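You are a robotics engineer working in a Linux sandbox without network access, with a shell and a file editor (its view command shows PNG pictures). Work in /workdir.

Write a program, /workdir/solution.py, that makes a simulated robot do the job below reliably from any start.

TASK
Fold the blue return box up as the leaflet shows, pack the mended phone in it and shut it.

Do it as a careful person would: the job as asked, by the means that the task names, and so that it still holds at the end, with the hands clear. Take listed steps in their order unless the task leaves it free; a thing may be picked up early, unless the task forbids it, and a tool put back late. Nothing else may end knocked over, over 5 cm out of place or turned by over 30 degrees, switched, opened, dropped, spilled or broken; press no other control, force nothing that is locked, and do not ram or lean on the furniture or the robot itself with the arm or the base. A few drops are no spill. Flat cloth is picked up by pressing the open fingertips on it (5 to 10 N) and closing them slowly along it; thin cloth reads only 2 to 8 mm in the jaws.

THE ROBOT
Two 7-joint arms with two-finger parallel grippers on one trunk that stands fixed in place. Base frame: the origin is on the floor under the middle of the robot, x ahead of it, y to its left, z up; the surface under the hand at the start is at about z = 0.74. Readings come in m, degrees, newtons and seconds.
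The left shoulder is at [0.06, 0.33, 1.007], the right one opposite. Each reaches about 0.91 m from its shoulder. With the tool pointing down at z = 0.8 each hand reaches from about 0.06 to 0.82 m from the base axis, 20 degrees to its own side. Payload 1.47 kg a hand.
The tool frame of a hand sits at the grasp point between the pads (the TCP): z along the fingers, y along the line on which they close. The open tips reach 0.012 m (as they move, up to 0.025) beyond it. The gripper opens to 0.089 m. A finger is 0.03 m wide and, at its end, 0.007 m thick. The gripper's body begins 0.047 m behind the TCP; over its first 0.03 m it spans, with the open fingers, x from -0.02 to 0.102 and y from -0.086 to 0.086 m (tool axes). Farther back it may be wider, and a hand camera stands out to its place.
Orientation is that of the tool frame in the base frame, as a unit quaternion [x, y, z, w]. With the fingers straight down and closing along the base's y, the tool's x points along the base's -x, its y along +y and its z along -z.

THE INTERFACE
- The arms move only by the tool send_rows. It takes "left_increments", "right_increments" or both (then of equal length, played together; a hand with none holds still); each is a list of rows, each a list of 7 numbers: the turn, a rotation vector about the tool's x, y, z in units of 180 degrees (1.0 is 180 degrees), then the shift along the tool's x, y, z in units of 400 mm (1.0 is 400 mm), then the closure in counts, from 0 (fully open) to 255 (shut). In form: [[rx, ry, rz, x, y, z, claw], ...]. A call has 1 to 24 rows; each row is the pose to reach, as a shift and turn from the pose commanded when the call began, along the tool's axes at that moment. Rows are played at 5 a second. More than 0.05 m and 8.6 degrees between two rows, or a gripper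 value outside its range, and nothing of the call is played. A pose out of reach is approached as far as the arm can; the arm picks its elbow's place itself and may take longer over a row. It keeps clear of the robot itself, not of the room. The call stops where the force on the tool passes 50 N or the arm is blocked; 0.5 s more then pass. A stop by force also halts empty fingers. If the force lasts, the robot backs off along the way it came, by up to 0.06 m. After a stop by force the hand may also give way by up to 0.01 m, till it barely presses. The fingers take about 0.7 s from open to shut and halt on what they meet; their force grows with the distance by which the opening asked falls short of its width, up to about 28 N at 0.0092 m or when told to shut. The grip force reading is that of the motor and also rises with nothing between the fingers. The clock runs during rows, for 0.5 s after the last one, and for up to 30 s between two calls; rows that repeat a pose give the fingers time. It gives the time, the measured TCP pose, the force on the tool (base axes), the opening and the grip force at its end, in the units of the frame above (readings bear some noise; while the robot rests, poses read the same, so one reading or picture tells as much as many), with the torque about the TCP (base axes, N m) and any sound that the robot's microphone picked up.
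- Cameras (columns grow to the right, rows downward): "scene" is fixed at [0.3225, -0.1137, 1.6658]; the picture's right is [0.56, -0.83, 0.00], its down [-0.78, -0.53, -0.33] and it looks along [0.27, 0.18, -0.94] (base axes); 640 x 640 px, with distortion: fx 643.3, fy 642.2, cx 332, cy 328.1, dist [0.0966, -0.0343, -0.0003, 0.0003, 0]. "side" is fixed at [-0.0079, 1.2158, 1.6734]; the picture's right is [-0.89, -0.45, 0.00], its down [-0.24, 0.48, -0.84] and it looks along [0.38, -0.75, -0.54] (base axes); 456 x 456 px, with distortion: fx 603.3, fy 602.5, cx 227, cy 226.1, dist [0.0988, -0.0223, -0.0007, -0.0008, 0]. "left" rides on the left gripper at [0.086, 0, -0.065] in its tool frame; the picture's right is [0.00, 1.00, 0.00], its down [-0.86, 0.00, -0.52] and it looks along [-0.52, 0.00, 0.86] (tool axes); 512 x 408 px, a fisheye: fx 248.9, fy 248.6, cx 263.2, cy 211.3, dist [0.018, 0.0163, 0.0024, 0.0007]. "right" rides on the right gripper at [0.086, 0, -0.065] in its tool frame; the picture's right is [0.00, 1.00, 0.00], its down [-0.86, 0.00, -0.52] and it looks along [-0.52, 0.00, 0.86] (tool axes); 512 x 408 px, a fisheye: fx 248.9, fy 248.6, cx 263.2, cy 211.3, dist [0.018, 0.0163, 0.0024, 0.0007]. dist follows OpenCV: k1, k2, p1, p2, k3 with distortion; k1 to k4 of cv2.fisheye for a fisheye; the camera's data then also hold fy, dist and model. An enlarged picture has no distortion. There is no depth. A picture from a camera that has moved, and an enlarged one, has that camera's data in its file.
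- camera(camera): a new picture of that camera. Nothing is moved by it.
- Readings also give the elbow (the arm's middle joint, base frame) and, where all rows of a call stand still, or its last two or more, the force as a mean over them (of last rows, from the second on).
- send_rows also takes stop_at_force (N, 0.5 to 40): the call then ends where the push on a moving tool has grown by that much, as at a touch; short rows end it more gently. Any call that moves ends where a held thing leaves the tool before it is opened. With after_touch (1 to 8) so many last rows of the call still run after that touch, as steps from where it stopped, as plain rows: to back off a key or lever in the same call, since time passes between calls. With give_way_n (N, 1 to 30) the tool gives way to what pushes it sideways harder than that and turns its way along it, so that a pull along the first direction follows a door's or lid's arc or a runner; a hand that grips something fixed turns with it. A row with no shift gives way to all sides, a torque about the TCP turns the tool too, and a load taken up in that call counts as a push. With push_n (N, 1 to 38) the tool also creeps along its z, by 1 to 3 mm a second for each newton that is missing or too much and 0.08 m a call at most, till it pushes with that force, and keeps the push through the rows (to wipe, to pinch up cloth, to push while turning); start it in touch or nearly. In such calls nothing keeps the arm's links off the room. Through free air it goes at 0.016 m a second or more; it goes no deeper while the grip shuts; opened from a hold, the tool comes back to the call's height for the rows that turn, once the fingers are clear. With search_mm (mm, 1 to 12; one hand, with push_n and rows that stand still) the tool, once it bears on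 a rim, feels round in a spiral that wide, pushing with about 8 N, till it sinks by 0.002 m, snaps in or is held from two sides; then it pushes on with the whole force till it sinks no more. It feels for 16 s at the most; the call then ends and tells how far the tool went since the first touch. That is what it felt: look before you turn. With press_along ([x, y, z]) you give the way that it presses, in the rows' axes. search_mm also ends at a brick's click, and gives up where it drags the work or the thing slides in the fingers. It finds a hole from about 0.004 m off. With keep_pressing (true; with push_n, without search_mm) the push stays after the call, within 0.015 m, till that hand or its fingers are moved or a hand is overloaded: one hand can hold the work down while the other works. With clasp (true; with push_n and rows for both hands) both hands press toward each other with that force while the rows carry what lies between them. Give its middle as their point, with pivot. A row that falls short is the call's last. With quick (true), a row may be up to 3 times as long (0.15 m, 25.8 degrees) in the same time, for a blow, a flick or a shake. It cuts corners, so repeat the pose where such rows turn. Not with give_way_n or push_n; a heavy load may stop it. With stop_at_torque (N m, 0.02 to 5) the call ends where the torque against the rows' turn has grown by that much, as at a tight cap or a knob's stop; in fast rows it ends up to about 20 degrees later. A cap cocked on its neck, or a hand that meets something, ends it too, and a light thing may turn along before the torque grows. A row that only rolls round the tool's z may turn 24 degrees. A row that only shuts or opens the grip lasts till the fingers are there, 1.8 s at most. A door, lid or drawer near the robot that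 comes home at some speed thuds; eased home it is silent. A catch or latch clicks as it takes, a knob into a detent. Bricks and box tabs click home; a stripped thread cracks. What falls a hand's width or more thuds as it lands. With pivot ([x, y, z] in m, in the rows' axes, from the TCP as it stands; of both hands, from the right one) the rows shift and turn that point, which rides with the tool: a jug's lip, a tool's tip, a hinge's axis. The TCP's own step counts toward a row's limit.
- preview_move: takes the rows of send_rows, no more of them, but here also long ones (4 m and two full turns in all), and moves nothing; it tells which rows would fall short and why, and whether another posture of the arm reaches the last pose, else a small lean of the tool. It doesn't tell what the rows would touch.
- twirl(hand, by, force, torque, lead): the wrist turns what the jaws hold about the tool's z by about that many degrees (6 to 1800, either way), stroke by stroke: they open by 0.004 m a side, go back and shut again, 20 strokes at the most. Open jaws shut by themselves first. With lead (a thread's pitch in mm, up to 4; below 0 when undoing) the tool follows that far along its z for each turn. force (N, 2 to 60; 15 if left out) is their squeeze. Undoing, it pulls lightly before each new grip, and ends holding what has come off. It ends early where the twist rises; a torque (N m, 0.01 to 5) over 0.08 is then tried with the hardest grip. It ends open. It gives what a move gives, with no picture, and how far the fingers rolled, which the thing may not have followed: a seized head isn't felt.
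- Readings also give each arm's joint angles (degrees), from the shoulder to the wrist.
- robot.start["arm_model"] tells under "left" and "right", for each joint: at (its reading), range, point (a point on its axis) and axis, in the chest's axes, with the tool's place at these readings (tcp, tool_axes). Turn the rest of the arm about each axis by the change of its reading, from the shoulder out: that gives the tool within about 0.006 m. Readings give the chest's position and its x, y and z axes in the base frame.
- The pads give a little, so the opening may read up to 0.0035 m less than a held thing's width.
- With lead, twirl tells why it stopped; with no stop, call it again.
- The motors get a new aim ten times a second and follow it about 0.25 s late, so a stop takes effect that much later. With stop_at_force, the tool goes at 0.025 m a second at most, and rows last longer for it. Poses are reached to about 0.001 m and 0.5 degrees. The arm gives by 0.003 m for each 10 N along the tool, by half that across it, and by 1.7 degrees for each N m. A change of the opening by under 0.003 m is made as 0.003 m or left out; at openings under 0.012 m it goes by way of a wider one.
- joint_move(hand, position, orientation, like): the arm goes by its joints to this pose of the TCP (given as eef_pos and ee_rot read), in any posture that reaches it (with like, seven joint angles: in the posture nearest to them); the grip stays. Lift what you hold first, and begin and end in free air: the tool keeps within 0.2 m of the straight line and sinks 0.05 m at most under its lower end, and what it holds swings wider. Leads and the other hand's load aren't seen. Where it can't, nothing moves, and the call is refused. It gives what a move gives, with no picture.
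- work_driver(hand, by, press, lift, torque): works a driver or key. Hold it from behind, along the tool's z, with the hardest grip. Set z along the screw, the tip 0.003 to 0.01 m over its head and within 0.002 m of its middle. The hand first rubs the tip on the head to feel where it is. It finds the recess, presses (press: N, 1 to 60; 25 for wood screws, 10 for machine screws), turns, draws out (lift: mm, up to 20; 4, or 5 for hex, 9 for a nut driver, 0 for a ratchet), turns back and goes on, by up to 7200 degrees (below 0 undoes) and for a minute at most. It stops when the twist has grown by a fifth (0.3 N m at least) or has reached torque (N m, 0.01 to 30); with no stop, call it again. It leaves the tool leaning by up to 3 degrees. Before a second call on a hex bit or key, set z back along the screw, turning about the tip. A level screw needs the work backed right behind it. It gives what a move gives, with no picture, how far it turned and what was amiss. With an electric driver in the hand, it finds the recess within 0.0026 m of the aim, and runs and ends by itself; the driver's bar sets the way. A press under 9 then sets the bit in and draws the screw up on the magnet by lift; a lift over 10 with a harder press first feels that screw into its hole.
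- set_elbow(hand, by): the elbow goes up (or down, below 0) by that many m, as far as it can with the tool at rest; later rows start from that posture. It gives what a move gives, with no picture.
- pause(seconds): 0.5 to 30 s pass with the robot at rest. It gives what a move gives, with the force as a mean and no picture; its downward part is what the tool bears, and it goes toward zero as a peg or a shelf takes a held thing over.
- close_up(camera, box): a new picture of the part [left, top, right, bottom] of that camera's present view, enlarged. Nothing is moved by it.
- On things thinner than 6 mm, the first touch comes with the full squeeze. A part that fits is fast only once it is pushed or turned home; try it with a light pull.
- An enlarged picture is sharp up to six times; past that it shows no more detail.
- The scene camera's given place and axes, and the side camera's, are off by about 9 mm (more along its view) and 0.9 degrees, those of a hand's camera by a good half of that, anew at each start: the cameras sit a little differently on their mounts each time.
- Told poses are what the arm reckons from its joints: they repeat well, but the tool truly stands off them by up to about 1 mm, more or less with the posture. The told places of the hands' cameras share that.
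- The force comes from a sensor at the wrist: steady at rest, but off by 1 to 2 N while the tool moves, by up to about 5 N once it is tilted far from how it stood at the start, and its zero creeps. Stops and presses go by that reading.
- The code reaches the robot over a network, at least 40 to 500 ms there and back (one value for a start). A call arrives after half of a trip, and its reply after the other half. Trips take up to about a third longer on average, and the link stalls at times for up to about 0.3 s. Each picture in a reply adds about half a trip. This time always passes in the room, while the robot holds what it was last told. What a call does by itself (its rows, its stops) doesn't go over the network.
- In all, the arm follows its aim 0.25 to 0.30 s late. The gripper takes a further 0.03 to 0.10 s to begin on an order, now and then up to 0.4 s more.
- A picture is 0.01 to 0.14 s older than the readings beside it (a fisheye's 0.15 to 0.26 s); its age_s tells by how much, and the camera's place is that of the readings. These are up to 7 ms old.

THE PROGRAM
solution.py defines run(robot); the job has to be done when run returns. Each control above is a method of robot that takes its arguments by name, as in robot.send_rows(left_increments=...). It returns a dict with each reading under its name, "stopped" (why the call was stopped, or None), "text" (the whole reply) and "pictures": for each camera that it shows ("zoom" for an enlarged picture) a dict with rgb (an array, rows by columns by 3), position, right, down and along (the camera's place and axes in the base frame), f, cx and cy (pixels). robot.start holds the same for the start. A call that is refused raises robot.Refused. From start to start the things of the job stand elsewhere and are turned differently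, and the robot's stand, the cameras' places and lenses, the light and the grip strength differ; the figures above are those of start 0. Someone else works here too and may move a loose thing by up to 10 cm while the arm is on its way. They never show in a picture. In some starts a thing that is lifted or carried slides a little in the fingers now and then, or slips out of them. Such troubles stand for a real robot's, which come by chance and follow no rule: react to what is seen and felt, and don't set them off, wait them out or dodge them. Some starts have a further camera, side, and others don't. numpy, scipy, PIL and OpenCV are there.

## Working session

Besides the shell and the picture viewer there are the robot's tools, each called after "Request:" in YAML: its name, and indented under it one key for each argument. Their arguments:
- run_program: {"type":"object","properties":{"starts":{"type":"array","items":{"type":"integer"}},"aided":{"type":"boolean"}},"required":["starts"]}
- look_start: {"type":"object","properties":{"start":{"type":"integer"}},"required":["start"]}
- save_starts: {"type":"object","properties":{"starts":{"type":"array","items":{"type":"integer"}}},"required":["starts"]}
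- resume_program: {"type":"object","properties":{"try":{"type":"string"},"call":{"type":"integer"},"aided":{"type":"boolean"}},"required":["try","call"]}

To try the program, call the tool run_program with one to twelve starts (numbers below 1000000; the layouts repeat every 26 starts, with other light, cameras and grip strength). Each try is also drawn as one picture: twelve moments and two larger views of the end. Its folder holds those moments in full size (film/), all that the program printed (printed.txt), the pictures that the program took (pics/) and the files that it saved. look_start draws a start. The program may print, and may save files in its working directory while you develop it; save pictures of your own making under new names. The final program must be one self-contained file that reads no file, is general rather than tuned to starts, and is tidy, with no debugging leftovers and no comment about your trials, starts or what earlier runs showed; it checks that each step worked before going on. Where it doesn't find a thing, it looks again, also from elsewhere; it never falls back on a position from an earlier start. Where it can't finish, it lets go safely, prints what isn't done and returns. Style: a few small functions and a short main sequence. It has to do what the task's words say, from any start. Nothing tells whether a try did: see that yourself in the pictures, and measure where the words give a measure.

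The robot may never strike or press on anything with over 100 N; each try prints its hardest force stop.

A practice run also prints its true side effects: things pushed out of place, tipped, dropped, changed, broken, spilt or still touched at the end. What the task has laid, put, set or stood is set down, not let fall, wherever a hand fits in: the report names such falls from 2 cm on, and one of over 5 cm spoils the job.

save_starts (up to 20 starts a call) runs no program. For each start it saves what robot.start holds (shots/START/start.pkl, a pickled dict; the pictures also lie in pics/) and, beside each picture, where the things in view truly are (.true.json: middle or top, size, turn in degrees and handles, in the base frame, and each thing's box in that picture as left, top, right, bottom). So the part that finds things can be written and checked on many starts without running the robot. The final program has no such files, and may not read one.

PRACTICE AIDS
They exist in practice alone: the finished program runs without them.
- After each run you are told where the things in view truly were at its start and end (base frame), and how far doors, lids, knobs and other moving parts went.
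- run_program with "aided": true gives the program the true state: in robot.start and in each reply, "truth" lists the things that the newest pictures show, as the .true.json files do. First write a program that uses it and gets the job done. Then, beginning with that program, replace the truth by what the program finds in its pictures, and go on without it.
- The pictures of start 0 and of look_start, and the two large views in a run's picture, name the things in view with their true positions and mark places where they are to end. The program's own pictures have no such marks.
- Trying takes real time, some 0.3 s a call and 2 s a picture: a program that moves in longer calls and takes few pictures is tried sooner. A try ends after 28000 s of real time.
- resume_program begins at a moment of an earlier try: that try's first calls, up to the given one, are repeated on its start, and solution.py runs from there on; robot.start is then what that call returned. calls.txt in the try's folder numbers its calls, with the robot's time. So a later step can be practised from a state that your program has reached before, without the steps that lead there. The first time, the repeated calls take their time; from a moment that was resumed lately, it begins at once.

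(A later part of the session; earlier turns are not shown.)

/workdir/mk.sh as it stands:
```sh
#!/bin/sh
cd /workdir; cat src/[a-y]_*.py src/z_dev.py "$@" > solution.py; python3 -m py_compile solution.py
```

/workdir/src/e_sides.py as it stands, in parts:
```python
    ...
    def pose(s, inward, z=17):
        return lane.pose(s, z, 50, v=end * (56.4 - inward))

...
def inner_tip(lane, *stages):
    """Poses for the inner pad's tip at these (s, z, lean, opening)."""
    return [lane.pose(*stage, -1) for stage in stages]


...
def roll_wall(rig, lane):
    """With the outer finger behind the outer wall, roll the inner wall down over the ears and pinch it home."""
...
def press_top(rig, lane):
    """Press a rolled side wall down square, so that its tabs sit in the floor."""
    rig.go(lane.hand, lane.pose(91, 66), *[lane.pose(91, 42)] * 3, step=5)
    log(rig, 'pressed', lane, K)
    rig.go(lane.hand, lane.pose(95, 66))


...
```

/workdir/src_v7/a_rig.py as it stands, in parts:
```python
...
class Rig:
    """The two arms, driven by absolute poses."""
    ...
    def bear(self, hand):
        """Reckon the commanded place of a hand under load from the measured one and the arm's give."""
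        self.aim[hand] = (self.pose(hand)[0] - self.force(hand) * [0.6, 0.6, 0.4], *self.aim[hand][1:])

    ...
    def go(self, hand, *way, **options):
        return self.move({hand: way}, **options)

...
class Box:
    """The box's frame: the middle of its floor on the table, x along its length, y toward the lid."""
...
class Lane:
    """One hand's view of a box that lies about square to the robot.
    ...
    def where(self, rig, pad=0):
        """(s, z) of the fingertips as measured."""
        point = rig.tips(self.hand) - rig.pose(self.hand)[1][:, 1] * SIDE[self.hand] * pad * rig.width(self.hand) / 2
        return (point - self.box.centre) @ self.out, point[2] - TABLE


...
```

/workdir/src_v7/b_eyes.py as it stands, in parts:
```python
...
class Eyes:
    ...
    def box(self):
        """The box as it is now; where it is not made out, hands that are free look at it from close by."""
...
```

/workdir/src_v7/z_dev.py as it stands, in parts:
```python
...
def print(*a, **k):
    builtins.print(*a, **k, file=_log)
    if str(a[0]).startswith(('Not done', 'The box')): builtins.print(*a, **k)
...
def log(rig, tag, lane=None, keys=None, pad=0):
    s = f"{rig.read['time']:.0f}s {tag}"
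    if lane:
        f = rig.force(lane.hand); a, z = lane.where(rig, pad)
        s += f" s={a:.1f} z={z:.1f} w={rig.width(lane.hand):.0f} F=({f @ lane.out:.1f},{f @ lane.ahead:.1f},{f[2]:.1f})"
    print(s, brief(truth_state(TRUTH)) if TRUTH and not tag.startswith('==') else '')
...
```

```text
truly, at the start (base frame, m): blue return box middle [0.511, -0.035, 0.741], turned -45.0 degrees; mended phone middle [0.466, -0.258, 0.748], turned 35.0 degrees; blue return box inside top [0.514, -0.032, 0.743], turned -45.0 degrees; blue return box left back ear middle [0.483, 0.106, 0.741], turned to 0.0 degrees (shut 90.0, open 0.0); blue return box left outer wall middle [0.425, 0.052, 0.741], turned to -0.0 degrees (shut 90.0, open 0.0); blue return box left wall top middle [0.406, 0.072, 0.741], turned to 0.0 degrees (shut 90.0, open 0.0); blue return box left inner wall middle [0.387, 0.091, 0.741], turned to 0.0 degrees (shut 90.0, open 0.0); blue return box left lid wing middle [0.552, 0.152, 0.741], turned to 0.0 degrees (shut 90.0, open 0.0); blue return box left front ear middle [0.371, -0.006, 0.741], turned to -0.0 degrees (shut 90.0, open 0.0); blue return box back wall middle [0.568, 0.022, 0.741], turned to -0.0 degrees (shut 90.0, open 0.0); blue return box lid middle [0.624, 0.077, 0.741], turned to -0.0 degrees (shut 90.0, open 0.0); blue return box front wall middle [0.454, -0.091, 0.741], turned to 0.0 degrees (shut 90.0, open 0.0); blue return box tuck flap middle [0.678, 0.13, 0.741], turned to -0.0 degrees (shut 90.0, open 0.0); blue return box right front ear middle [0.539, -0.176, 0.741], turned to -0.0 degrees (shut 90.0, open 0.0); blue return box right back ear middle [0.651, -0.064, 0.741], turned to 0.0 degrees (shut 90.0, open 0.0); blue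 return box right outer wall middle [0.597, -0.122, 0.741], turned to -0.0 degrees (shut 90.0, open 0.0)
truly, at the end (base frame, m): blue return box middle [0.504, 0.006, 0.741], turned 1.0 degrees; mended phone middle [0.505, 0.007, 0.751], turned 91.0 degrees; blue return box inside top [0.504, 0.01, 0.743], turned 1.0 degrees; blue return box back wall middle [0.503, 0.062, 0.766], turned to 91.1 degrees (shut 90.0, open 0.0); blue return box front wall middle [0.505, -0.051, 0.765], turned to 89.4 degrees (shut 90.0, open 0.0); blue return box tuck flap middle [0.505, -0.048, 0.764], turned to 88.2 degrees (shut 90.0, open 0.0); blue return box left back ear middle [0.408, 0.037, 0.764], turned to 89.5 degrees (shut 90.0, open 0.0); blue return box left wall top middle [0.409, 0.005, 0.79], turned to 84.6 degrees (shut 90.0, open 0.0); blue return box lid middle [0.504, 0.007, 0.787], turned to 91.3 degrees (shut 90.0, open 0.0); blue return box left front ear middle [0.409, -0.027, 0.765], turned to 89.5 degrees (shut 90.0, open 0.0); blue return box left lid wing middle [0.416, 0.005, 0.77], turned to 88.6 degrees (shut 90.0, open 0.0); blue return box left inner wall middle [0.412, 0.005, 0.767], turned to 94.6 degrees (shut 90.0, open 0.0); blue return box left outer wall middle [0.405, 0.005, 0.766], turned to 89.4 degrees (shut 90.0, open 0.0); blue return box right back ear middle [0.599, 0.039, 0.764], turned to 89.5 degrees (shut 90.0, open 0.0); blue return box right wall top middle [0.599, 0.007, 0.789], turned to 92.3 degrees (shut 90.0, open 0.0); blue return box right front ear middle [0.599, -0.025, 0.765], turned to 89.5 degrees (shut 90.0, open 0.0)
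truly, parts that move: blue return box left back ear turns from 90 (shut) to 0 (open) degrees: 0 at the start, -6.8 to 147.5 on the way, 89.5 at the end; blue return box left outer wall turns from 90 (shut) to 0 (open) degrees: -0 at the start, -0 to 90.7 on the way, 89.4 at the end; blue return box left wall top turns from 90 (shut) to 0 (open) degrees: 0 at the start, 0 to 99 on the way, 84.6 at the end; blue return box left inner wall turns from 90 (shut) to 0 (open) degrees: 0 at the start, 0 to 109 on the way, 94.6 at the end; blue return box left lid wing turns from 90 (shut) to 0 (open) degrees: 0 at the start, -0.1 to 142.2 on the way, 88.6 at the end; blue return box left front ear turns from 90 (shut) to 0 (open) degrees: -0 at the start, -45.1 to 140.9 on the way, 89.5 at the end; blue return box back wall turns from 90 (shut) to 0 (open) degrees: -0 at the start, -0 to 137.8 on the way, 91.1 at the end; blue return box lid turns from 90 (shut) to 0 (open) degrees: -0 at the start, -65.7 to 91.3 on the way, 91.3 at the end
The box is folded and shut, with the phone in it.

start 2017: the program ran to its end; ended at 918 s after 494 calls; force stops 0; side effects: none; picture: runs/115_start2017/film.png
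truly, at the start (base frame, m): blue return box middle [0.684, 0.02, 0.741], turned 62.0 degrees; mended phone middle [0.673, -0.272, 0.748], turned 119.0 degrees; blue return box inside top [0.68, 0.021, 0.743], turned 62.0 degrees; blue return box tuck flap middle [0.477, 0.13, 0.741], turned to -0.0 degrees (shut 90.0, open 0.0); blue return box left lid wing middle [0.492, 0.003, 0.741], turned to 0.0 degrees (shut 90.0, open 0.0); blue return box lid middle [0.543, 0.094, 0.741], turned to -0.0 degrees (shut 90.0, open 0.0); blue return box left back ear middle [0.558, -0.049, 0.741], turned to 0.0 degrees (shut 90.0, open 0.0); blue return box left inner wall middle [0.601, -0.136, 0.741], turned to 0.0 degrees (shut 90.0, open 0.0); blue return box right lid wing middle [0.59, 0.187, 0.741], turned to 0.0 degrees (shut 90.0, open 0.0); blue return box back wall middle [0.613, 0.057, 0.741], turned to -0.0 degrees (shut 90.0, open 0.0); blue return box left wall top middle [0.613, -0.113, 0.741], turned to 0.0 degrees (shut 90.0, open 0.0); blue return box left outer wall middle [0.626, -0.089, 0.741], turned to 0.0 degrees (shut 90.0, open 0.0); blue return box right back ear middle [0.67, 0.162, 0.741], turned to 0.0 degrees (shut 90.0, open 0.0)
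truly, at the end (base frame, m): blue return box middle [0.566, 0.01, 0.741], turned 0.0 degrees; mended phone middle [0.572, 0.014, 0.751], turned 90.0 degrees; blue return box inside top [0.566, 0.014, 0.743], turned 0.0 degrees; blue return box left back ear middle [0.471, 0.042, 0.764], turned to 89.5 degrees (shut 90.0, open 0.0); blue return box left wall top middle [0.471, 0.01, 0.79], turned to 87.5 degrees (shut 90.0, open 0.0); blue return box back wall middle [0.566, 0.066, 0.766], turned to 91.1 degrees (shut 90.0, open 0.0); blue return box left front ear middle [0.471, -0.022, 0.765], turned to 89.5 degrees (shut 90.0, open 0.0); blue return box front wall middle [0.566, -0.047, 0.765], turned to 89.3 degrees (shut 90.0, open 0.0); blue return box left lid wing middle [0.479, 0.01, 0.77], turned to 88.6 degrees (shut 90.0, open 0.0); blue return box tuck flap middle [0.566, -0.044, 0.764], turned to 88.2 degrees (shut 90.0, open 0.0); blue return box left outer wall middle [0.468, 0.01, 0.766], turned to 89.4 degrees (shut 90.0, open 0.0); blue return box left inner wall middle [0.475, 0.01, 0.766], turned to 91.6 degrees (shut 90.0, open 0.0); blue return box lid middle [0.566, 0.011, 0.787], turned to 91.3 degrees (shut 90.0, open 0.0); blue return box right back ear middle [0.661, 0.042, 0.764], turned to 89.5 degrees (shut 90.0, open 0.0); blue return box right wall top middle [0.662, 0.01, 0.789], turned to 91.7 degrees (shut 90.0, open 0.0); blue return box right front ear middle [0.661, -0.022, 0.765], turned to 89.5 degrees (shut 90.0, open 0.0)
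truly, parts that move: blue return box tuck flap turns from 90 (shut) to 0 (open) degrees: -0 at the start, -1.6 to 111.2 on the way, 88.2 at the end; blue return box left lid wing turns from 90 (shut) to 0 (open) degrees: 0 at the start, 0 to 146.7 on the way, 88.6 at the end; blue return box lid turns from 90 (shut) to 0 (open) degrees: -0 at the start, -66.3 to 91.3 on the way, 91.3 at the end; blue return box left back ear turns from 90 (shut) to 0 (open) degrees: 0 at the start, -4.8 to 141.9 on the way, 89.5 at the end; blue return box left inner wall turns from 90 (shut) to 0 (open) degrees: 0 at the start, 0 to 99.6 on the way, 91.6 at the end; blue return box right lid wing turns from 90 (shut) to 0 (open) degrees: 0 at the start, 0 to 143.9 on the way, 88.6 at the end; blue return box back wall turns from 90 (shut) to 0 (open) degrees: -0 at the start, -0 to 136.8 on the way, 91.1 at the end; blue return box left wall top turns from 90 (shut) to 0 (open) degrees: 0 at the start, 0 to 98.9 on the way, 87.5 at the end
The box is folded and shut, with the phone in it.

start 2020: the program ran to its end; ended at 644 s after 392 calls; force stops 0; side effects: none; picture: runs/115_start2020/film.png
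truly, at the start (base frame, m): blue return box middle [0.489, -0.018, 0.741], turned 134.0 degrees; mended phone middle [0.581, -0.238, 0.748], turned 122.0 degrees; blue return box inside top [0.486, -0.021, 0.743], turned 134.0 degrees; blue return box left lid wing middle [0.444, -0.205, 0.741], turned to 0.0 degrees (shut 90.0, open 0.0); blue return box left back ear middle [0.514, -0.159, 0.741], turned to 0.0 degrees (shut 90.0, open 0.0); blue return box tuck flap middle [0.319, -0.18, 0.741], turned to -0.0 degrees (shut 90.0, open 0.0); blue return box right front ear middle [0.464, 0.123, 0.741], turned to -0.0 degrees (shut 90.0, open 0.0); blue return box lid middle [0.373, -0.128, 0.741], turned to -0.0 degrees (shut 90.0, open 0.0); blue return box right outer wall middle [0.404, 0.07, 0.741], turned to 0.0 degrees (shut 90.0, open 0.0); blue return box right wall top middle [0.385, 0.09, 0.741], turned to 0.0 degrees (shut 90.0, open 0.0); blue return box right inner wall middle [0.367, 0.11, 0.741], turned to 0.0 degrees (shut 90.0, open 0.0); blue return box front wall middle [0.547, 0.037, 0.741], turned to 0.0 degrees (shut 90.0, open 0.0); blue return box right back ear middle [0.349, 0.013, 0.741], turned to 0.0 degrees (shut 90.0, open 0.0); blue return box back wall middle [0.43, -0.074, 0.741], turned to -0.0 degrees (shut 90.0, open 0.0); blue return box left inner wall middle [0.611, -0.146, 0.741], turned to 0.0 degrees (shut 90.0, open 0.0); blue return box left wall top middle [0.592, -0.127, 0.741], turned to 0.0 degrees (shut 90.0, open 0.0)
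truly, at the end (base frame, m): blue return box middle [0.484, 0.063, 0.741], turned 87.0 degrees; mended phone middle [0.429, -0.296, 0.748], turned 90.0 degrees; blue return box inside top [0.48, 0.063, 0.743], turned 87.0 degrees; blue return box right lid wing middle [0.393, 0.173, 0.837], turned to 0.1 degrees (shut 90.0, open 0.0); blue return box tuck flap middle [0.349, 0.071, 0.899], turned to -0.4 degrees (shut 90.0, open 0.0); blue return box lid middle [0.388, 0.069, 0.835], turned to -19.7 degrees (shut 90.0, open 0.0); blue return box right back ear middle [0.429, 0.186, 0.764], turned to 0.1 degrees (shut 90.0, open 0.0); blue return box right inner wall middle [0.493, 0.24, 0.742], turned to -0.0 degrees (shut 90.0, open 0.0); blue return box right wall top middle [0.492, 0.213, 0.742], turned to 0.3 degrees (shut 90.0, open 0.0); blue return box right front ear middle [0.553, 0.178, 0.764], turned to -12.9 degrees (shut 90.0, open 0.0); blue return box right outer wall middle [0.49, 0.185, 0.742], turned to 0.5 degrees (shut 90.0, open 0.0); blue return box left lid wing middle [0.382, -0.035, 0.837], turned to 0.0 degrees (shut 90.0, open 0.0); blue return box left wall top middle [0.476, -0.064, 0.782], turned to 49.6 degrees (shut 90.0, open 0.0); blue return box left inner wall middle [0.478, -0.041, 0.792], turned to 63.2 degrees (shut 90.0, open 0.0); blue return box back wall middle [0.422, 0.067, 0.765], turned to 78.0 degrees (shut 90.0, open 0.0); blue return box left outer wall middle [0.477, -0.05, 0.76], turned to 51.1 degrees (shut 90.0, open 0.0)
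truly, parts that move: blue return box left lid wing turns from 90 (shut) to 0 (open) degrees: 0 at the start, 0 to 0.3 on the way, 0 at the end; blue return box left back ear turns from 90 (shut) to 0 (open) degrees: 0 at the start, -5.3 to 145.7 on the way, 84.2 at the end; blue return box tuck flap turns from 90 (shut) to 0 (open) degrees: -0 at the start, -0.5 to 2.1 on the way, -0.4 at the end; blue return box right front ear turns from 90 (shut) to 0 (open) degrees: -0 at the start, -27.9 to 0.1 on the way, -12.9 at the end; blue return box lid turns from 90 (shut) to 0 (open) degrees: -0 at the start, -42.6 to 9.9 on the way, -19.7 at the end; blue return box right outer wall turns from 90 (shut) to 0 (open) degrees: 0 at the start, 0 to 1.6 on the way, 0.5 at the end; blue return box right wall top turns from 90 (shut) to 0 (open) degrees: 0 at the start, 0 to 0.5 on the way, 0.3 at the end; blue return box right inner wall turns from 90 (shut) to 0 (open) degrees: 0 at the start, 0 to 0 on the way, -0 at the end
Not done: locking a side wall (it did not hold) and all that comes after it

start 2022: the program ran to its end; ended at 809 s after 486 calls; force stops 0; side effects: none; picture: runs/115_start2022/film.png
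truly, at the start (base frame, m): blue return box middle [0.543, 0.037, 0.741], turned -41.0 degrees; mended phone middle [0.661, -0.206, 0.748], turned -165.0 degrees; blue return box inside top [0.546, 0.04, 0.743], turned -41.0 degrees; blue return box left wall top middle [0.431, 0.136, 0.741], turned to 0.0 degrees (shut 90.0, open 0.0); blue return box left outer wall middle [0.452, 0.118, 0.741], turned to 0.0 degrees (shut 90.0, open 0.0); blue return box left inner wall middle [0.411, 0.154, 0.741], turned to 0.0 degrees (shut 90.0, open 0.0); blue return box left back ear middle [0.506, 0.176, 0.741], turned to 0.0 degrees (shut 90.0, open 0.0); blue return box left front ear middle [0.401, 0.057, 0.741], turned to -0.0 degrees (shut 90.0, open 0.0); blue return box left lid wing middle [0.572, 0.227, 0.741], turned to 0.0 degrees (shut 90.0, open 0.0); blue return box back wall middle [0.597, 0.098, 0.741], turned to -0.0 degrees (shut 90.0, open 0.0); blue return box front wall middle [0.49, -0.023, 0.741], turned to 0.0 degrees (shut 90.0, open 0.0); blue return box right front ear middle [0.58, -0.101, 0.741], turned to -0.0 degrees (shut 90.0, open 0.0); blue return box lid middle [0.649, 0.157, 0.741], turned to -0.0 degrees (shut 90.0, open 0.0); blue return box right inner wall middle [0.676, -0.08, 0.741], turned to 0.0 degrees (shut 90.0, open 0.0); blue return box right wall top middle [0.656, -0.062, 0.741], turned to 0.0 degrees (shut 90.0, open 0.0); blue return box right outer wall middle [0.635, -0.044, 0.741], turned to 0.0 degrees (shut 90.0, open 0.0)
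truly, at the end (base frame, m): blue return box middle [0.502, 0.005, 0.741], turned 0.0 degrees; mended phone middle [0.507, 0.007, 0.751], turned -89.0 degrees; blue return box inside top [0.502, 0.009, 0.743], turned 0.0 degrees; blue return box back wall middle [0.502, 0.061, 0.766], turned to 91.2 degrees (shut 90.0, open 0.0); blue return box front wall middle [0.503, -0.052, 0.765], turned to 89.3 degrees (shut 90.0, open 0.0); blue return box tuck flap middle [0.503, -0.049, 0.764], turned to 88.3 degrees (shut 90.0, open 0.0); blue return box left back ear middle [0.407, 0.036, 0.764], turned to 89.5 degrees (shut 90.0, open 0.0); blue return box left wall top middle [0.407, 0.005, 0.79], turned to 88.5 degrees (shut 90.0, open 0.0); blue return box left front ear middle [0.407, -0.027, 0.765], turned to 89.5 degrees (shut 90.0, open 0.0); blue return box lid middle [0.502, 0.006, 0.787], turned to 91.2 degrees (shut 90.0, open 0.0); blue return box left lid wing middle [0.415, 0.004, 0.77], turned to 88.6 degrees (shut 90.0, open 0.0); blue return box left inner wall middle [0.411, 0.005, 0.766], turned to 90.7 degrees (shut 90.0, open 0.0); blue return box left outer wall middle [0.404, 0.005, 0.766], turned to 89.4 degrees (shut 90.0, open 0.0); blue return box right back ear middle [0.598, 0.037, 0.764], turned to 89.5 degrees (shut 90.0, open 0.0); blue return box right wall top middle [0.598, 0.005, 0.79], turned to 89.7 degrees (shut 90.0, open 0.0); blue return box right front ear middle [0.598, -0.027, 0.765], turned to 89.5 degrees (shut 90.0, open 0.0)
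truly, parts that move: blue return box left wall top turns from 90 (shut) to 0 (open) degrees: 0 at the start, 0 to 98.5 on the way, 88.5 at the end; blue return box left outer wall turns from 90 (shut) to 0 (open) degrees: 0 at the start, 0 to 90.8 on the way, 89.4 at the end; blue return box left inner wall turns from 90 (shut) to 0 (open) degrees: 0 at the start, 0 to 109 on the way, 90.7 at the end; blue return box left back ear turns from 90 (shut) to 0 (open) degrees: 0 at the start, -4.6 to 141.1 on the way, 89.5 at the end; blue return box left front ear turns from 90 (shut) to 0 (open) degrees: -0 at the start, -27.9 to 142.4 on the way, 89.5 at the end; blue return box left lid wing turns from 90 (shut) to 0 (open) degrees: 0 at the start, -0.1 to 145.9 on the way, 88.6 at the end; blue return box back wall turns from 90 (shut) to 0 (open) degrees: -0 at the start, -0.1 to 136.7 on the way, 91.2 at the end; blue return box front wall turns from 90 (shut) to 0 (open) degrees: 0 at the start, 0 to 146.6 on the way, 89.3 at the end
The box is folded and shut, with the phone in it.

start 2024: the program ran to its end; ended at 835 s after 482 calls; force stops 0; side effects: none; picture: runs/115_start2024/film.png
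truly, at the start (base frame, m): blue return box middle [0.564, 0.123, 0.741], turned 18.0 degrees; mended phone middle [0.773, -0.121, 0.748], turned 179.0 degrees; blue return box inside top [0.563, 0.127, 0.743], turned 18.0 degrees; blue return box left front ear middle [0.476, 0.011, 0.741], turned to -0.0 degrees (shut 90.0, open 0.0); blue return box left inner wall middle [0.397, 0.068, 0.741], turned to -0.0 degrees (shut 90.0, open 0.0); blue return box left wall top middle [0.422, 0.076, 0.741], turned to -0.0 degrees (shut 90.0, open 0.0); blue return box left lid wing middle [0.415, 0.244, 0.741], turned to 0.0 degrees (shut 90.0, open 0.0); blue return box left outer wall middle [0.448, 0.085, 0.741], turned to -0.0 degrees (shut 90.0, open 0.0); blue return box front wall middle [0.59, 0.047, 0.741], turned to 0.0 degrees (shut 90.0, open 0.0); blue return box left back ear middle [0.426, 0.161, 0.741], turned to 0.0 degrees (shut 90.0, open 0.0); blue return box lid middle [0.515, 0.275, 0.741], turned to -0.0 degrees (shut 90.0, open 0.0); blue return box tuck flap middle [0.491, 0.346, 0.741], turned to -0.0 degrees (shut 90.0, open 0.0); blue return box back wall middle [0.539, 0.2, 0.741], turned to -0.0 degrees (shut 90.0, open 0.0); blue return box right lid wing middle [0.613, 0.309, 0.741], turned to 0.0 degrees (shut 90.0, open 0.0); blue return box right back ear middle [0.653, 0.236, 0.741], turned to 0.0 degrees (shut 90.0, open 0.0); blue return box right front ear middle [0.703, 0.085, 0.741], turned to -0.0 degrees (shut 90.0, open 0.0)
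truly, at the end (base frame, m): blue return box middle [0.504, 0.0, 0.741], turned 0.0 degrees; mended phone middle [0.509, 0.001, 0.751], turned 91.0 degrees; blue return box inside top [0.504, 0.004, 0.743], turned 0.0 degrees; blue return box back wall middle [0.504, 0.056, 0.766], turned to 91.2 degrees (shut 90.0, open 0.0); blue return box front wall middle [0.505, -0.056, 0.765], turned to 89.3 degrees (shut 90.0, open 0.0); blue return box tuck flap middle [0.505, -0.053, 0.764], turned to 88.2 degrees (shut 90.0, open 0.0); blue return box left front ear middle [0.41, -0.033, 0.765], turned to 89.5 degrees (shut 90.0, open 0.0); blue return box left back ear middle [0.409, 0.031, 0.764], turned to 89.5 degrees (shut 90.0, open 0.0); blue return box left wall top middle [0.409, 0.0, 0.79], turned to 84.7 degrees (shut 90.0, open 0.0); blue return box lid middle [0.504, 0.001, 0.787], turned to 91.2 degrees (shut 90.0, open 0.0); blue return box left lid wing middle [0.417, -0.001, 0.77], turned to 88.7 degrees (shut 90.0, open 0.0); blue return box left inner wall middle [0.413, 0.0, 0.767], turned to 94.4 degrees (shut 90.0, open 0.0); blue return box left outer wall middle [0.406, 0.0, 0.766], turned to 89.4 degrees (shut 90.0, open 0.0); blue return box right back ear middle [0.599, 0.033, 0.764], turned to 89.5 degrees (shut 90.0, open 0.0); blue return box right front ear middle [0.6, -0.031, 0.765], turned to 89.5 degrees (shut 90.0, open 0.0); blue return box right wall top middle [0.6, 0.001, 0.789], turned to 91.7 degrees (shut 90.0, open 0.0)
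truly, parts that move: blue return box left front ear turns from 90 (shut) to 0 (open) degrees: -0 at the start, -24.9 to 140.9 on the way, 89.5 at the end; blue return box left inner wall turns from 90 (shut) to 0 (open) degrees: -0 at the start, -0 to 101.6 on the way, 94.4 at the end; blue return box left wall top turns from 90 (shut) to 0 (open) degrees: -0 at the start, -0 to 98.5 on the way, 84.7 at the end; blue return box left lid wing turns from 90 (shut) to 0 (open) degrees: 0 at the start, 0 to 146 on the way, 88.7 at the end; blue return box left outer wall turns from 90 (shut) to 0 (open) degrees: -0 at the start, -0.1 to 91.1 on the way, 89.4 at the end; blue return box front wall turns from 90 (shut) to 0 (open) degrees: 0 at the start, 0 to 145 on the way, 89.3 at the end; blue return box left back ear turns from 90 (shut) to 0 (open) degrees: 0 at the start, -2.1 to 149.3 on the way, 89.5 at the end; blue return box lid turns from 90 (shut) to 0 (open) degrees: -0 at the start, -65.7 to 91.2 on the way, 91.2 at the end
The box is folded and shut, with the phone in it.
```

```bash
cd /workdir; ls runs/115_start2020 runs/115_start2020/film | head -40; ls runs/115_start2020/pics | wc -l; cat dev/refit.py; cat dev/r1.py; cat dev/tri.py; awk '$4!="camera"' runs/115_start2020/calls.txt | sed -n 100,260p | awk '{printf "%s:%s:%s ", $1,$2,substr($4,1,2)}'
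```

```text
runs/115_start2020:
calls.txt
film
film.png
pics
printed.txt
solution.py

runs/115_start2020/film:
00_0s.png
01_47s.png
02_80s.png
03_118s.png
04_158s.png
05_207s.png
06_261s.png
07_348s.png
08_404s.png
09_485s.png
10_571s.png
11_644s.png
246
import sys,json,pickle,glob,numpy as np,cv2
src=''.join(open(f).read() for f in sorted(glob.glob('/workdir/src/[a-b]_*.py'))); exec(src)
np.set_printoptions(suppress=True,precision=1,linewidth=160)
SHORT = STATE[:6] + [''.join(w[0] for w in n.split()) for n in NAMES[1:]]
def brief(s): return f'[{s[0]:.0f},{s[1]:.0f},{wrap(s[3]):.0f}] ' + ' '.join(f'{n}={a:.0f}' for n, a in list(zip(SHORT, s))[4:] if abs(a) > 3)
def load(run,n,d):
    V=[]
    for k,c in enumerate(CAMERAS):
        j=json.load(open(f'/workdir/runs/{run}/pics/{n+k:03d}_{c}.json'))
        lens=dict(d['pics'][c]); lens.update({a:b for a,b in j.items() if a in lens}); lens['rgb']=cv2.imread(f'/workdir/runs/{run}/pics/{n+k:03d}_{c}.png')[...,::-1]
        V.append(View(c,lens,d['casts'][c],d['mounts'][c]))
    return V
exec(open('/workdir/dev/refit.py').read())
d=pickle.load(open('/workdir/runs/099_start1019/look033.pkl','rb'))
s=d['state'].copy(); s[:2]=444,66
ears={'left front ear':83},{'left back ear':83}
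for n,ch in ((259,[]),(271,[{'back wall':90}]),(284,list(ears)),(297,[{'left outer wall':10,'left wall top':9,'left inner wall':20}]),(322,[{'left outer wall':90,'left wall top':90,'left inner wall':90},{'left front ear':90,'left back ear':90}]),(333,[{'back wall':90}])):
    V=load('098_start1019',n,d); f=follow(V,s,ch)
    for name in ['x','y','yaw',*(a for c in ch for a in c)]: s[STATE.index(name)]=f[STATE.index(name)]
    print(n,f'{share(V,f):.2f}',brief(f))
import sys
from PIL import Image
d=f'/workdir/runs/{sys.argv[1]}/pics/'
ns=[int(a) for a in sys.argv[2:]]
W=Image.new('RGB',(1432,408*len(ns)))
for i,n in enumerate(ns):
    W.paste(Image.open(f'{d}{n:03d}_scene.png').crop((110,110,450,450)).resize((408,408)),(0,i*408))
    W.paste(Image.open(f'{d}{n+1:03d}_left.png'),(408,i*408)); W.paste(Image.open(f'{d}{n+2:03d}_right.png'),(920,i*408))
W=W.point(lambda v:int(255*(v/255)**0.75))
W.save('/workdir/dev/v.png')
165:208.9:se 166:210.1:se 167:211.6:se 168:213.4:se 169:214.6:pa 173:218.2:jo 174:219.6:jo 175:222.2:se 176:224.7:se 177:227.8:se 178:229.0:se 179:230.7:se 180:232.7:se 181:234.0:se 182:238.9:se 183:241.5:se 184:242.7:pa 188:245.8:se 189:246.9:se 190:248.5:se 191:249.8:se 192:250.8:se 193:252.5:se 194:254.9:se 195:257.4:se 196:259.1:se 197:260.4:pa 201:263.1:se 202:268.0:se 203:269.4:se 204:270.5:se 205:271.6:se 206:272.9:se 207:285.6:pa 208:288.6:se 209:290.1:se 210:291.4:se 211:293.4:se 212:295.5:se 213:296.7:pa 217:299.1:jo 218:300.1:jo 219:302.8:se 220:304.2:se 221:306.5:se 222:309.1:se 223:310.3:pa 227:313.4:se 228:314.5:se 229:316.1:se 230:320.0:se 231:321.2:pa 235:325.1:se 236:330.1:se 237:331.4:se 238:332.6:se 239:333.8:se 240:334.9:se 241:347.6:pa 242:350.5:se 243:352.4:se 244:353.8:se 245:355.1:se 246:357.2:se 247:359.4:se 248:360.6:pa 252:363.0:jo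 253:364.0:jo 254:367.1:se 255:368.6:se 256:371.9:se 257:375.1:se 258:377.6:se 259:379.4:se 260:380.9:se 261:384.0:se 262:385.2:pa 266:387.4:jo 267:389.2:jo 268:392.4:se 269:395.9:se 270:399.5:se 271:401.0:se 272:402.6:se 273:403.8:pa 277:407.7:se 278:412.8:se 279:418.5:pa 280:422.9:se 281:425.4:se 282:429.6:se 283:435.3:pa 284:438.8:se 285:440.0:pa 289:444.0:se 290:445.1:se 291:446.6:se 292:448.6:se 293:449.9:se 294:451.5:se 295:455.6:se 296:458.2:se 297:459.4:pa 301:462.3:se 302:466.0:se 303:468.7:se 304:471.9:se 305:476.0:se 306:477.6:se 307:480.2:se 308:482.3:se 309:485.2:se 310:486.8:se 311:488.9:se 312:490.3:se 313:492.8:se 314:493.9:se 315:496.8:se 316:498.4:se 317:499.7:se 318:502.2:se 319:505.4:se 320:506.6:pa 324:508.8:jo 325:509.9:jo 326:513.0:se 327:516.5:se 328:520.1:se 329:521.6:se 330:524.0:se 331:525.1:pa 335:533.4:se 336:536.1:se 337:537.8:se 338:541.6:se 339:543.3:se 340:544.7:se 341:547.0:se 342:550.2:se 343:551.4:pa 347:555.2:jo 348:556.2:jo 349:559.4:se 350:562.9:se 351:566.5:se 352:568.0:se 353:569.7:se 354:570.9:pa 358:579.0:se 359:582.0:se 360:582.9:se 361:586.7:se 362:588.2:se 363:589.5:se 364:592.7:se 365:596.6:se 366:597.8:pa 370:601.8:jo 371:602.7:jo 372:605.9:se 373:609.4:se 
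```

View /workdir/runs/115_start2020/film.png

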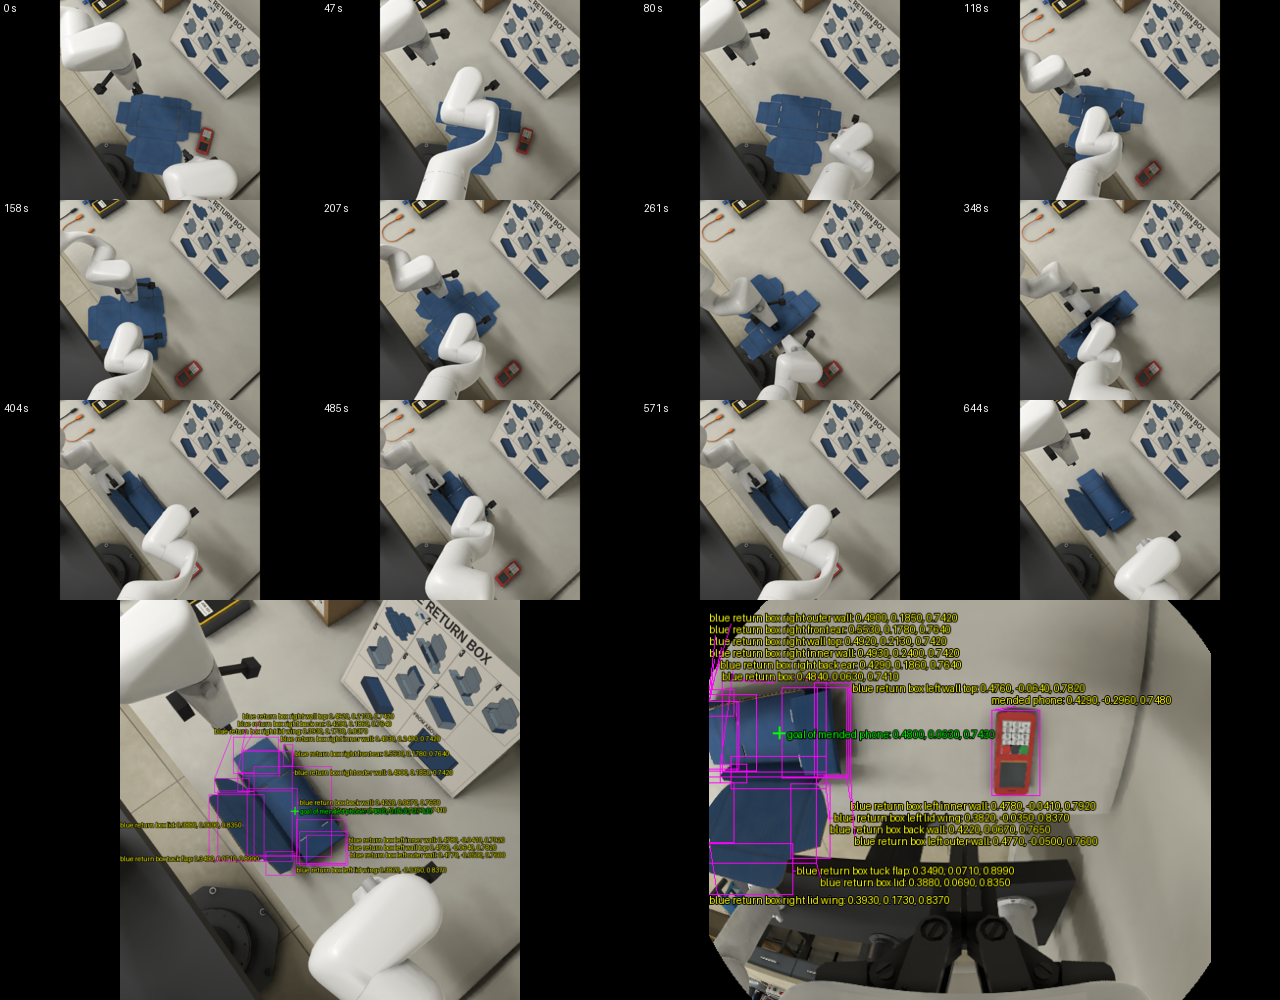

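```bash
cd /workdir && ls runs/115_start2020/pics | grep scene.png | tail -14 | tr '\n' ' '; python3 dev/tri.py 115_start2020 298 321 332
```

```text
247_scene.png 255_scene.png 273_scene.png 288_scene.png 299_scene.png 312_scene.png 324_scene.png 348_scene.png 359_scene.png 371_scene.png 382_scene.png 394_scene.png 405_scene.png 417_scene.png Traceback (most recent call last):
  File "/workdir/dev/tri.py", line 7, in <module>
    W.paste(Image.open(f'{d}{n:03d}_scene.png').crop((110,110,450,450)).resize((408,408)),(0,i*408))
            ~~~~~~~~~~^^^^^^^^^^^^^^^^^^^^^^^^^
    fp = builtins.open(filename, "rb")
FileNotFoundError: [Errno 2] No such file or directory: '/workdir/runs/115_start2020/pics/298_scene.png'
```

View /workdir/dev/v.png

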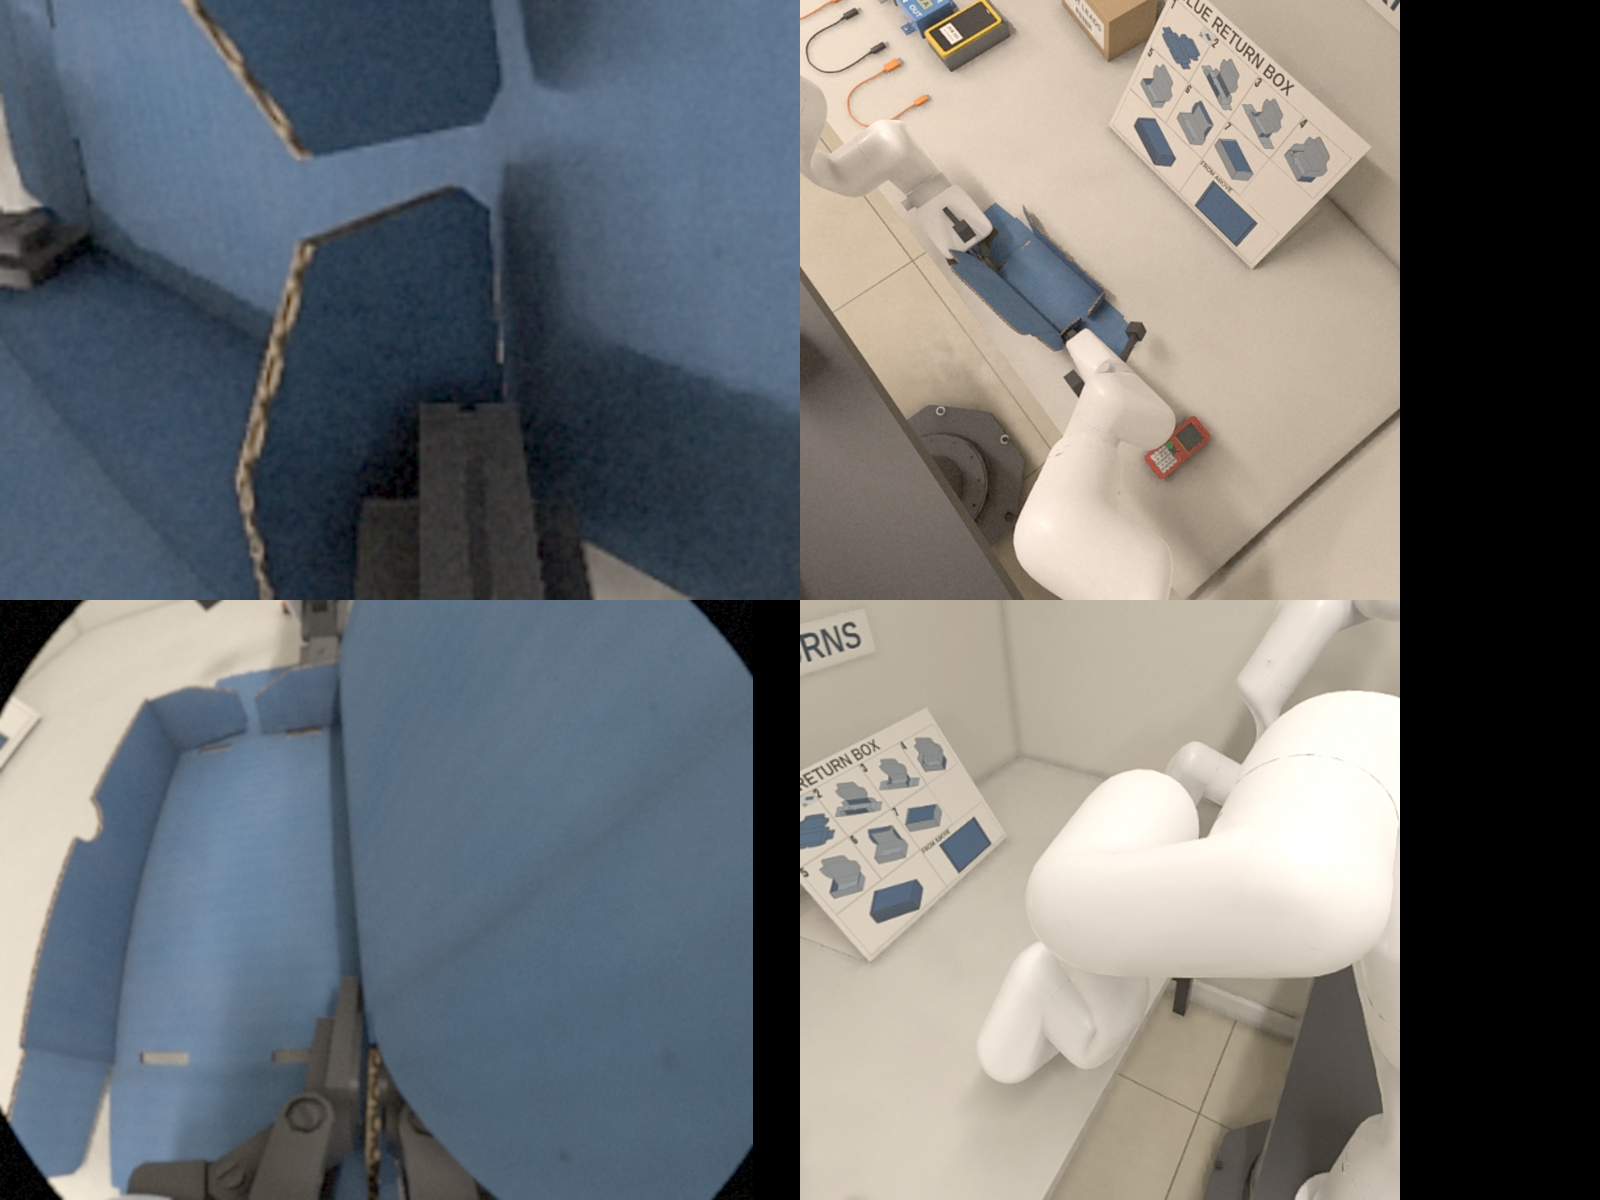

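```bash
cd /workdir && python3 dev/tri.py 115_start2020 324 348 359
```

```text
(no output)
```

View /workdir/dev/v.png

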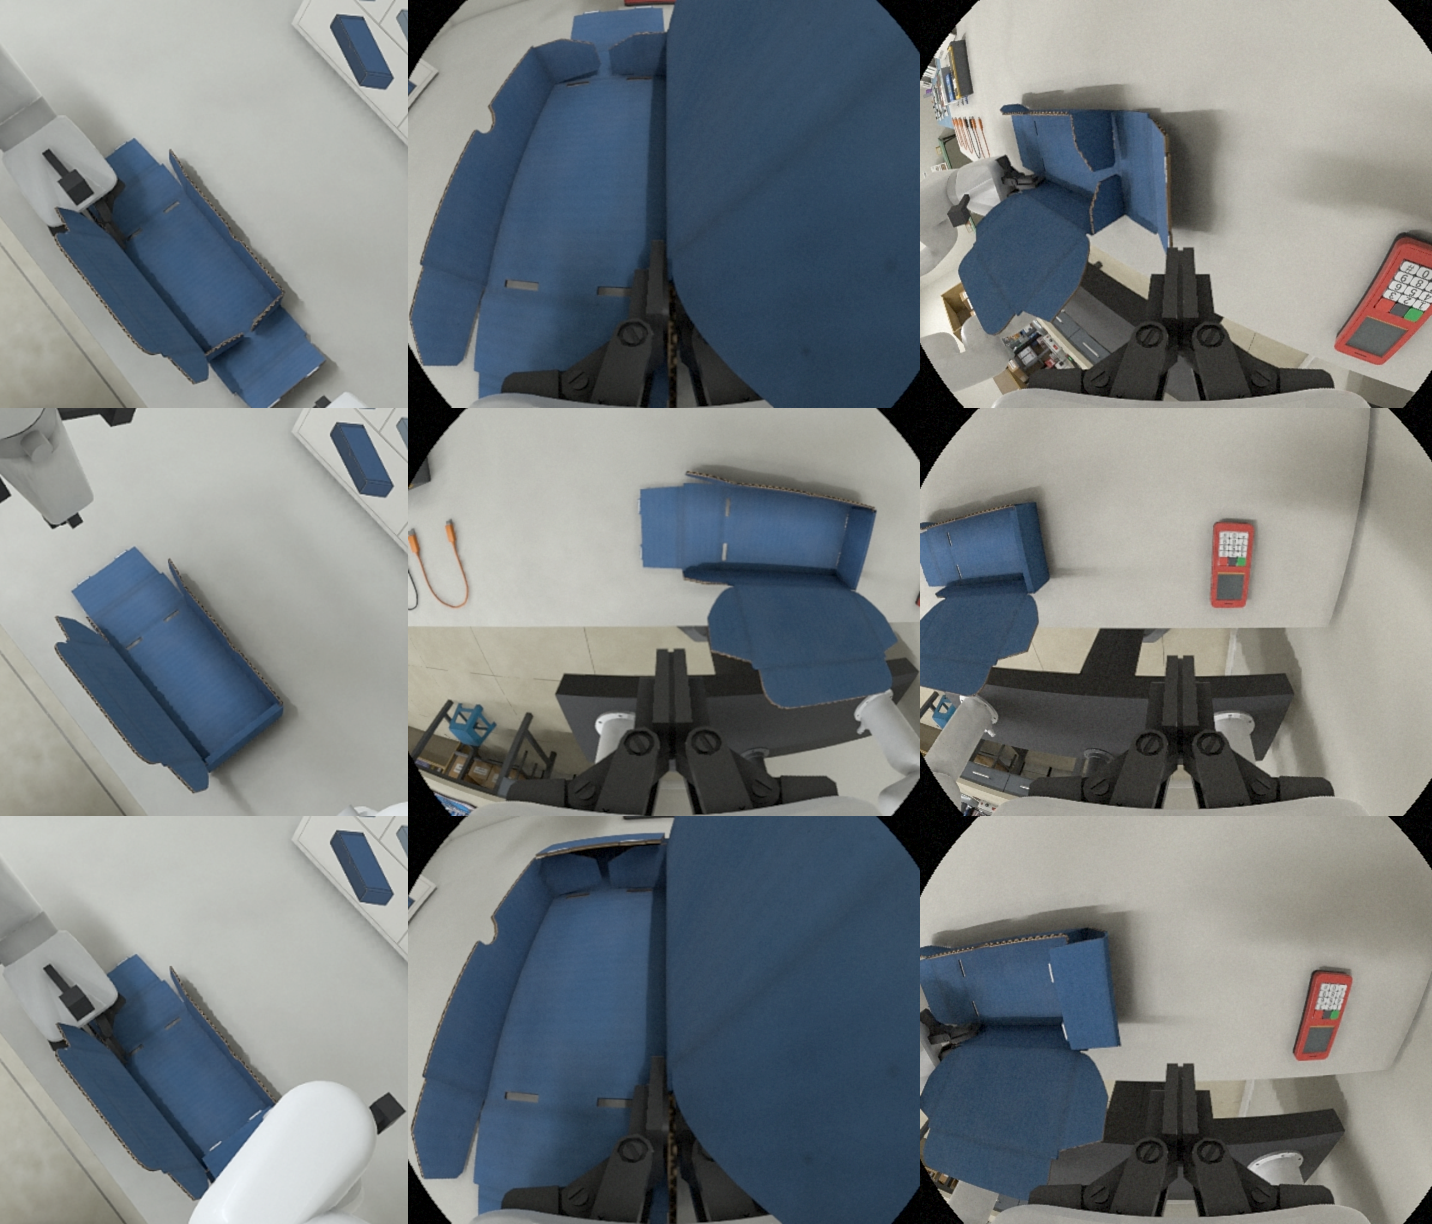

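```bash
cd /workdir && cat > dev/x1.py <<'E'

def run(robot):
    rig = Rig(robot); hand = 'right'
    rig.aim['left'] = (*rig.pose('left'), 0); rig.bear('left'); rig.aim['right'] = (*rig.pose('right'), 0)
    p, R = rig.pose(hand)
    skew = np.degrees(np.arctan2(R[1, 0], R[0, 0]))
    ref = Lane(Box(0, 0, 90 + skew), hand, -12).pose(210, 18, 35)[0]
    lane = Lane(Box(*(p - ref)[:2], 90 + skew), hand, -12)
    print(lane.box.centre, skew, p - ref)
    log(rig, 'begin', lane, K)
    rig.go(hand, *[lane.pose(s, z, 35) for s, z in ((187, 9), (178, 22), (156, 39), (130, 55), (113, 61), (98, 62))], step=12)
    log(rig, 'rising', lane, K, -1)
    along = rig.aim[hand][1][:, 2]
    rig.go(hand, *[rig.aim[hand]] * 10, push_n=20, along=along, keep_pressing=True)
    log(rig, 'peak', lane, K, -1)
    s, z = lane.where(rig)
    rig.go(hand, *inner_tip(lane, (s, z, 20, 0), *[(s - 2, z - 2, 5, 0)] * 5), swing=4, push_n=20, along=along)
    log(rig, 'corner', lane, K, -1)
    rig.bear(hand)
    rig.go(hand, *inner_tip(lane, (84, 49, 0, 0), (82, 50, -8, 8), (80, 51, -8, 32), (78, 50, -4, 54), (77, 49, 12, 54)), step=4, gape=5)
    log(rig, 'open', lane, K, -1)
    rig.bear(hand)
    roll_wall(rig, lane); press_top(rig, lane); log(rig, 'end', lane, K)
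E
./mk.sh dev/x1.py
```

```text
(no output)
```

Request:
resume_program:
  try: "115_start2020"
  call: 301
  aided: true

```text
start 2020: the program ran to its end; ended at 500 s after 13 calls; force stops 0; side effects: return box back is still touched; return box right back ear is still touched; picture: runs/116_start2020/film.png
truly, at the start (base frame, m): blue return box middle [0.489, -0.018, 0.741], turned 134.0 degrees; mended phone middle [0.581, -0.238, 0.748], turned 122.0 degrees; blue return box inside top [0.486, -0.021, 0.743], turned 134.0 degrees; blue return box left lid wing middle [0.444, -0.205, 0.741], turned to 0.0 degrees (shut 90.0, open 0.0); blue return box left back ear middle [0.514, -0.159, 0.741], turned to 0.0 degrees (shut 90.0, open 0.0); blue return box tuck flap middle [0.319, -0.18, 0.741], turned to -0.0 degrees (shut 90.0, open 0.0); blue return box right front ear middle [0.464, 0.123, 0.741], turned to -0.0 degrees (shut 90.0, open 0.0); blue return box lid middle [0.373, -0.128, 0.741], turned to -0.0 degrees (shut 90.0, open 0.0); blue return box right outer wall middle [0.404, 0.07, 0.741], turned to 0.0 degrees (shut 90.0, open 0.0); blue return box right wall top middle [0.385, 0.09, 0.741], turned to 0.0 degrees (shut 90.0, open 0.0); blue return box right inner wall middle [0.367, 0.11, 0.741], turned to 0.0 degrees (shut 90.0, open 0.0); blue return box front wall middle [0.547, 0.037, 0.741], turned to 0.0 degrees (shut 90.0, open 0.0); blue return box right back ear middle [0.349, 0.013, 0.741], turned to 0.0 degrees (shut 90.0, open 0.0); blue return box back wall middle [0.43, -0.074, 0.741], turned to -0.0 degrees (shut 90.0, open 0.0); blue return box left inner wall middle [0.611, -0.146, 0.741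], turned to 0.0 degrees (shut 90.0, open 0.0); blue return box left wall top middle [0.592, -0.127, 0.741], turned to 0.0 degrees (shut 90.0, open 0.0)
truly, at the end (base frame, m): blue return box middle [0.471, 0.065, 0.742], turned 90.0 degrees; mended phone middle [0.429, -0.296, 0.748], turned 90.0 degrees; blue return box inside top [0.467, 0.065, 0.743], turned 90.0 degrees; blue return box right back ear middle [0.415, 0.185, 0.764], turned to -0.0 degrees (shut 90.0, open 0.0); blue return box left wall top middle [0.471, -0.03, 0.79], turned to 86.9 degrees (shut 90.0, open 0.0); blue return box left inner wall middle [0.471, -0.026, 0.766], turned to 92.3 degrees (shut 90.0, open 0.0); blue return box left outer wall middle [0.471, -0.033, 0.766], turned to 89.4 degrees (shut 90.0, open 0.0); blue return box left lid wing middle [0.396, -0.038, 0.843], turned to 0.0 degrees (shut 90.0, open 0.0); blue return box right outer wall middle [0.472, 0.188, 0.742], turned to 0.7 degrees (shut 90.0, open 0.0); blue return box left back ear middle [0.439, -0.03, 0.764], turned to 89.5 degrees (shut 90.0, open 0.0); blue return box right lid wing middle [0.398, 0.17, 0.843], turned to 0.1 degrees (shut 90.0, open 0.0); blue return box left front ear middle [0.504, -0.03, 0.765], turned to 89.5 degrees (shut 90.0, open 0.0); blue return box right wall top middle [0.472, 0.215, 0.742], turned to 0.3 degrees (shut 90.0, open 0.0); blue return box back wall middle [0.415, 0.066, 0.766], turned to 89.7 degrees (shut 90.0, open 0.0); blue return box right inner wall middle [0.472, 0.242, 0.743], turned to -0.0 degrees (shut 90.0, open 0.0); blue return box lid middle [0.398, 0.066, 0.842], turned to -17.7 degrees (shut 90.0, open 0.0)
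truly, parts that move: blue return box left lid wing turns from 90 (shut) to 0 (open) degrees: 0 at the start, 0 to 0.3 on the way, 0 at the end; blue return box left back ear turns from 90 (shut) to 0 (open) degrees: 0 at the start, 0 to 142.9 on the way, 89.5 at the end; blue return box tuck flap turns from 90 (shut) to 0 (open) degrees: -0 at the start, -1.2 to 2 on the way, -1.2 at the end; blue return box right front ear turns from 90 (shut) to 0 (open) degrees: -0 at the start, -54.7 to 0.1 on the way, -28.4 at the end; blue return box lid turns from 90 (shut) to 0 (open) degrees: -0 at the start, -38.8 to 9.9 on the way, -17.7 at the end; blue return box right outer wall turns from 90 (shut) to 0 (open) degrees: 0 at the start, 0 to 1.9 on the way, 0.7 at the end; blue return box right wall top turns from 90 (shut) to 0 (open) degrees: 0 at the start, 0 to 0.4 on the way, 0.3 at the end; blue return box right inner wall turns from 90 (shut) to 0 (open) degrees: 0 at the start, 0 to 0 on the way, -0 at the end
```

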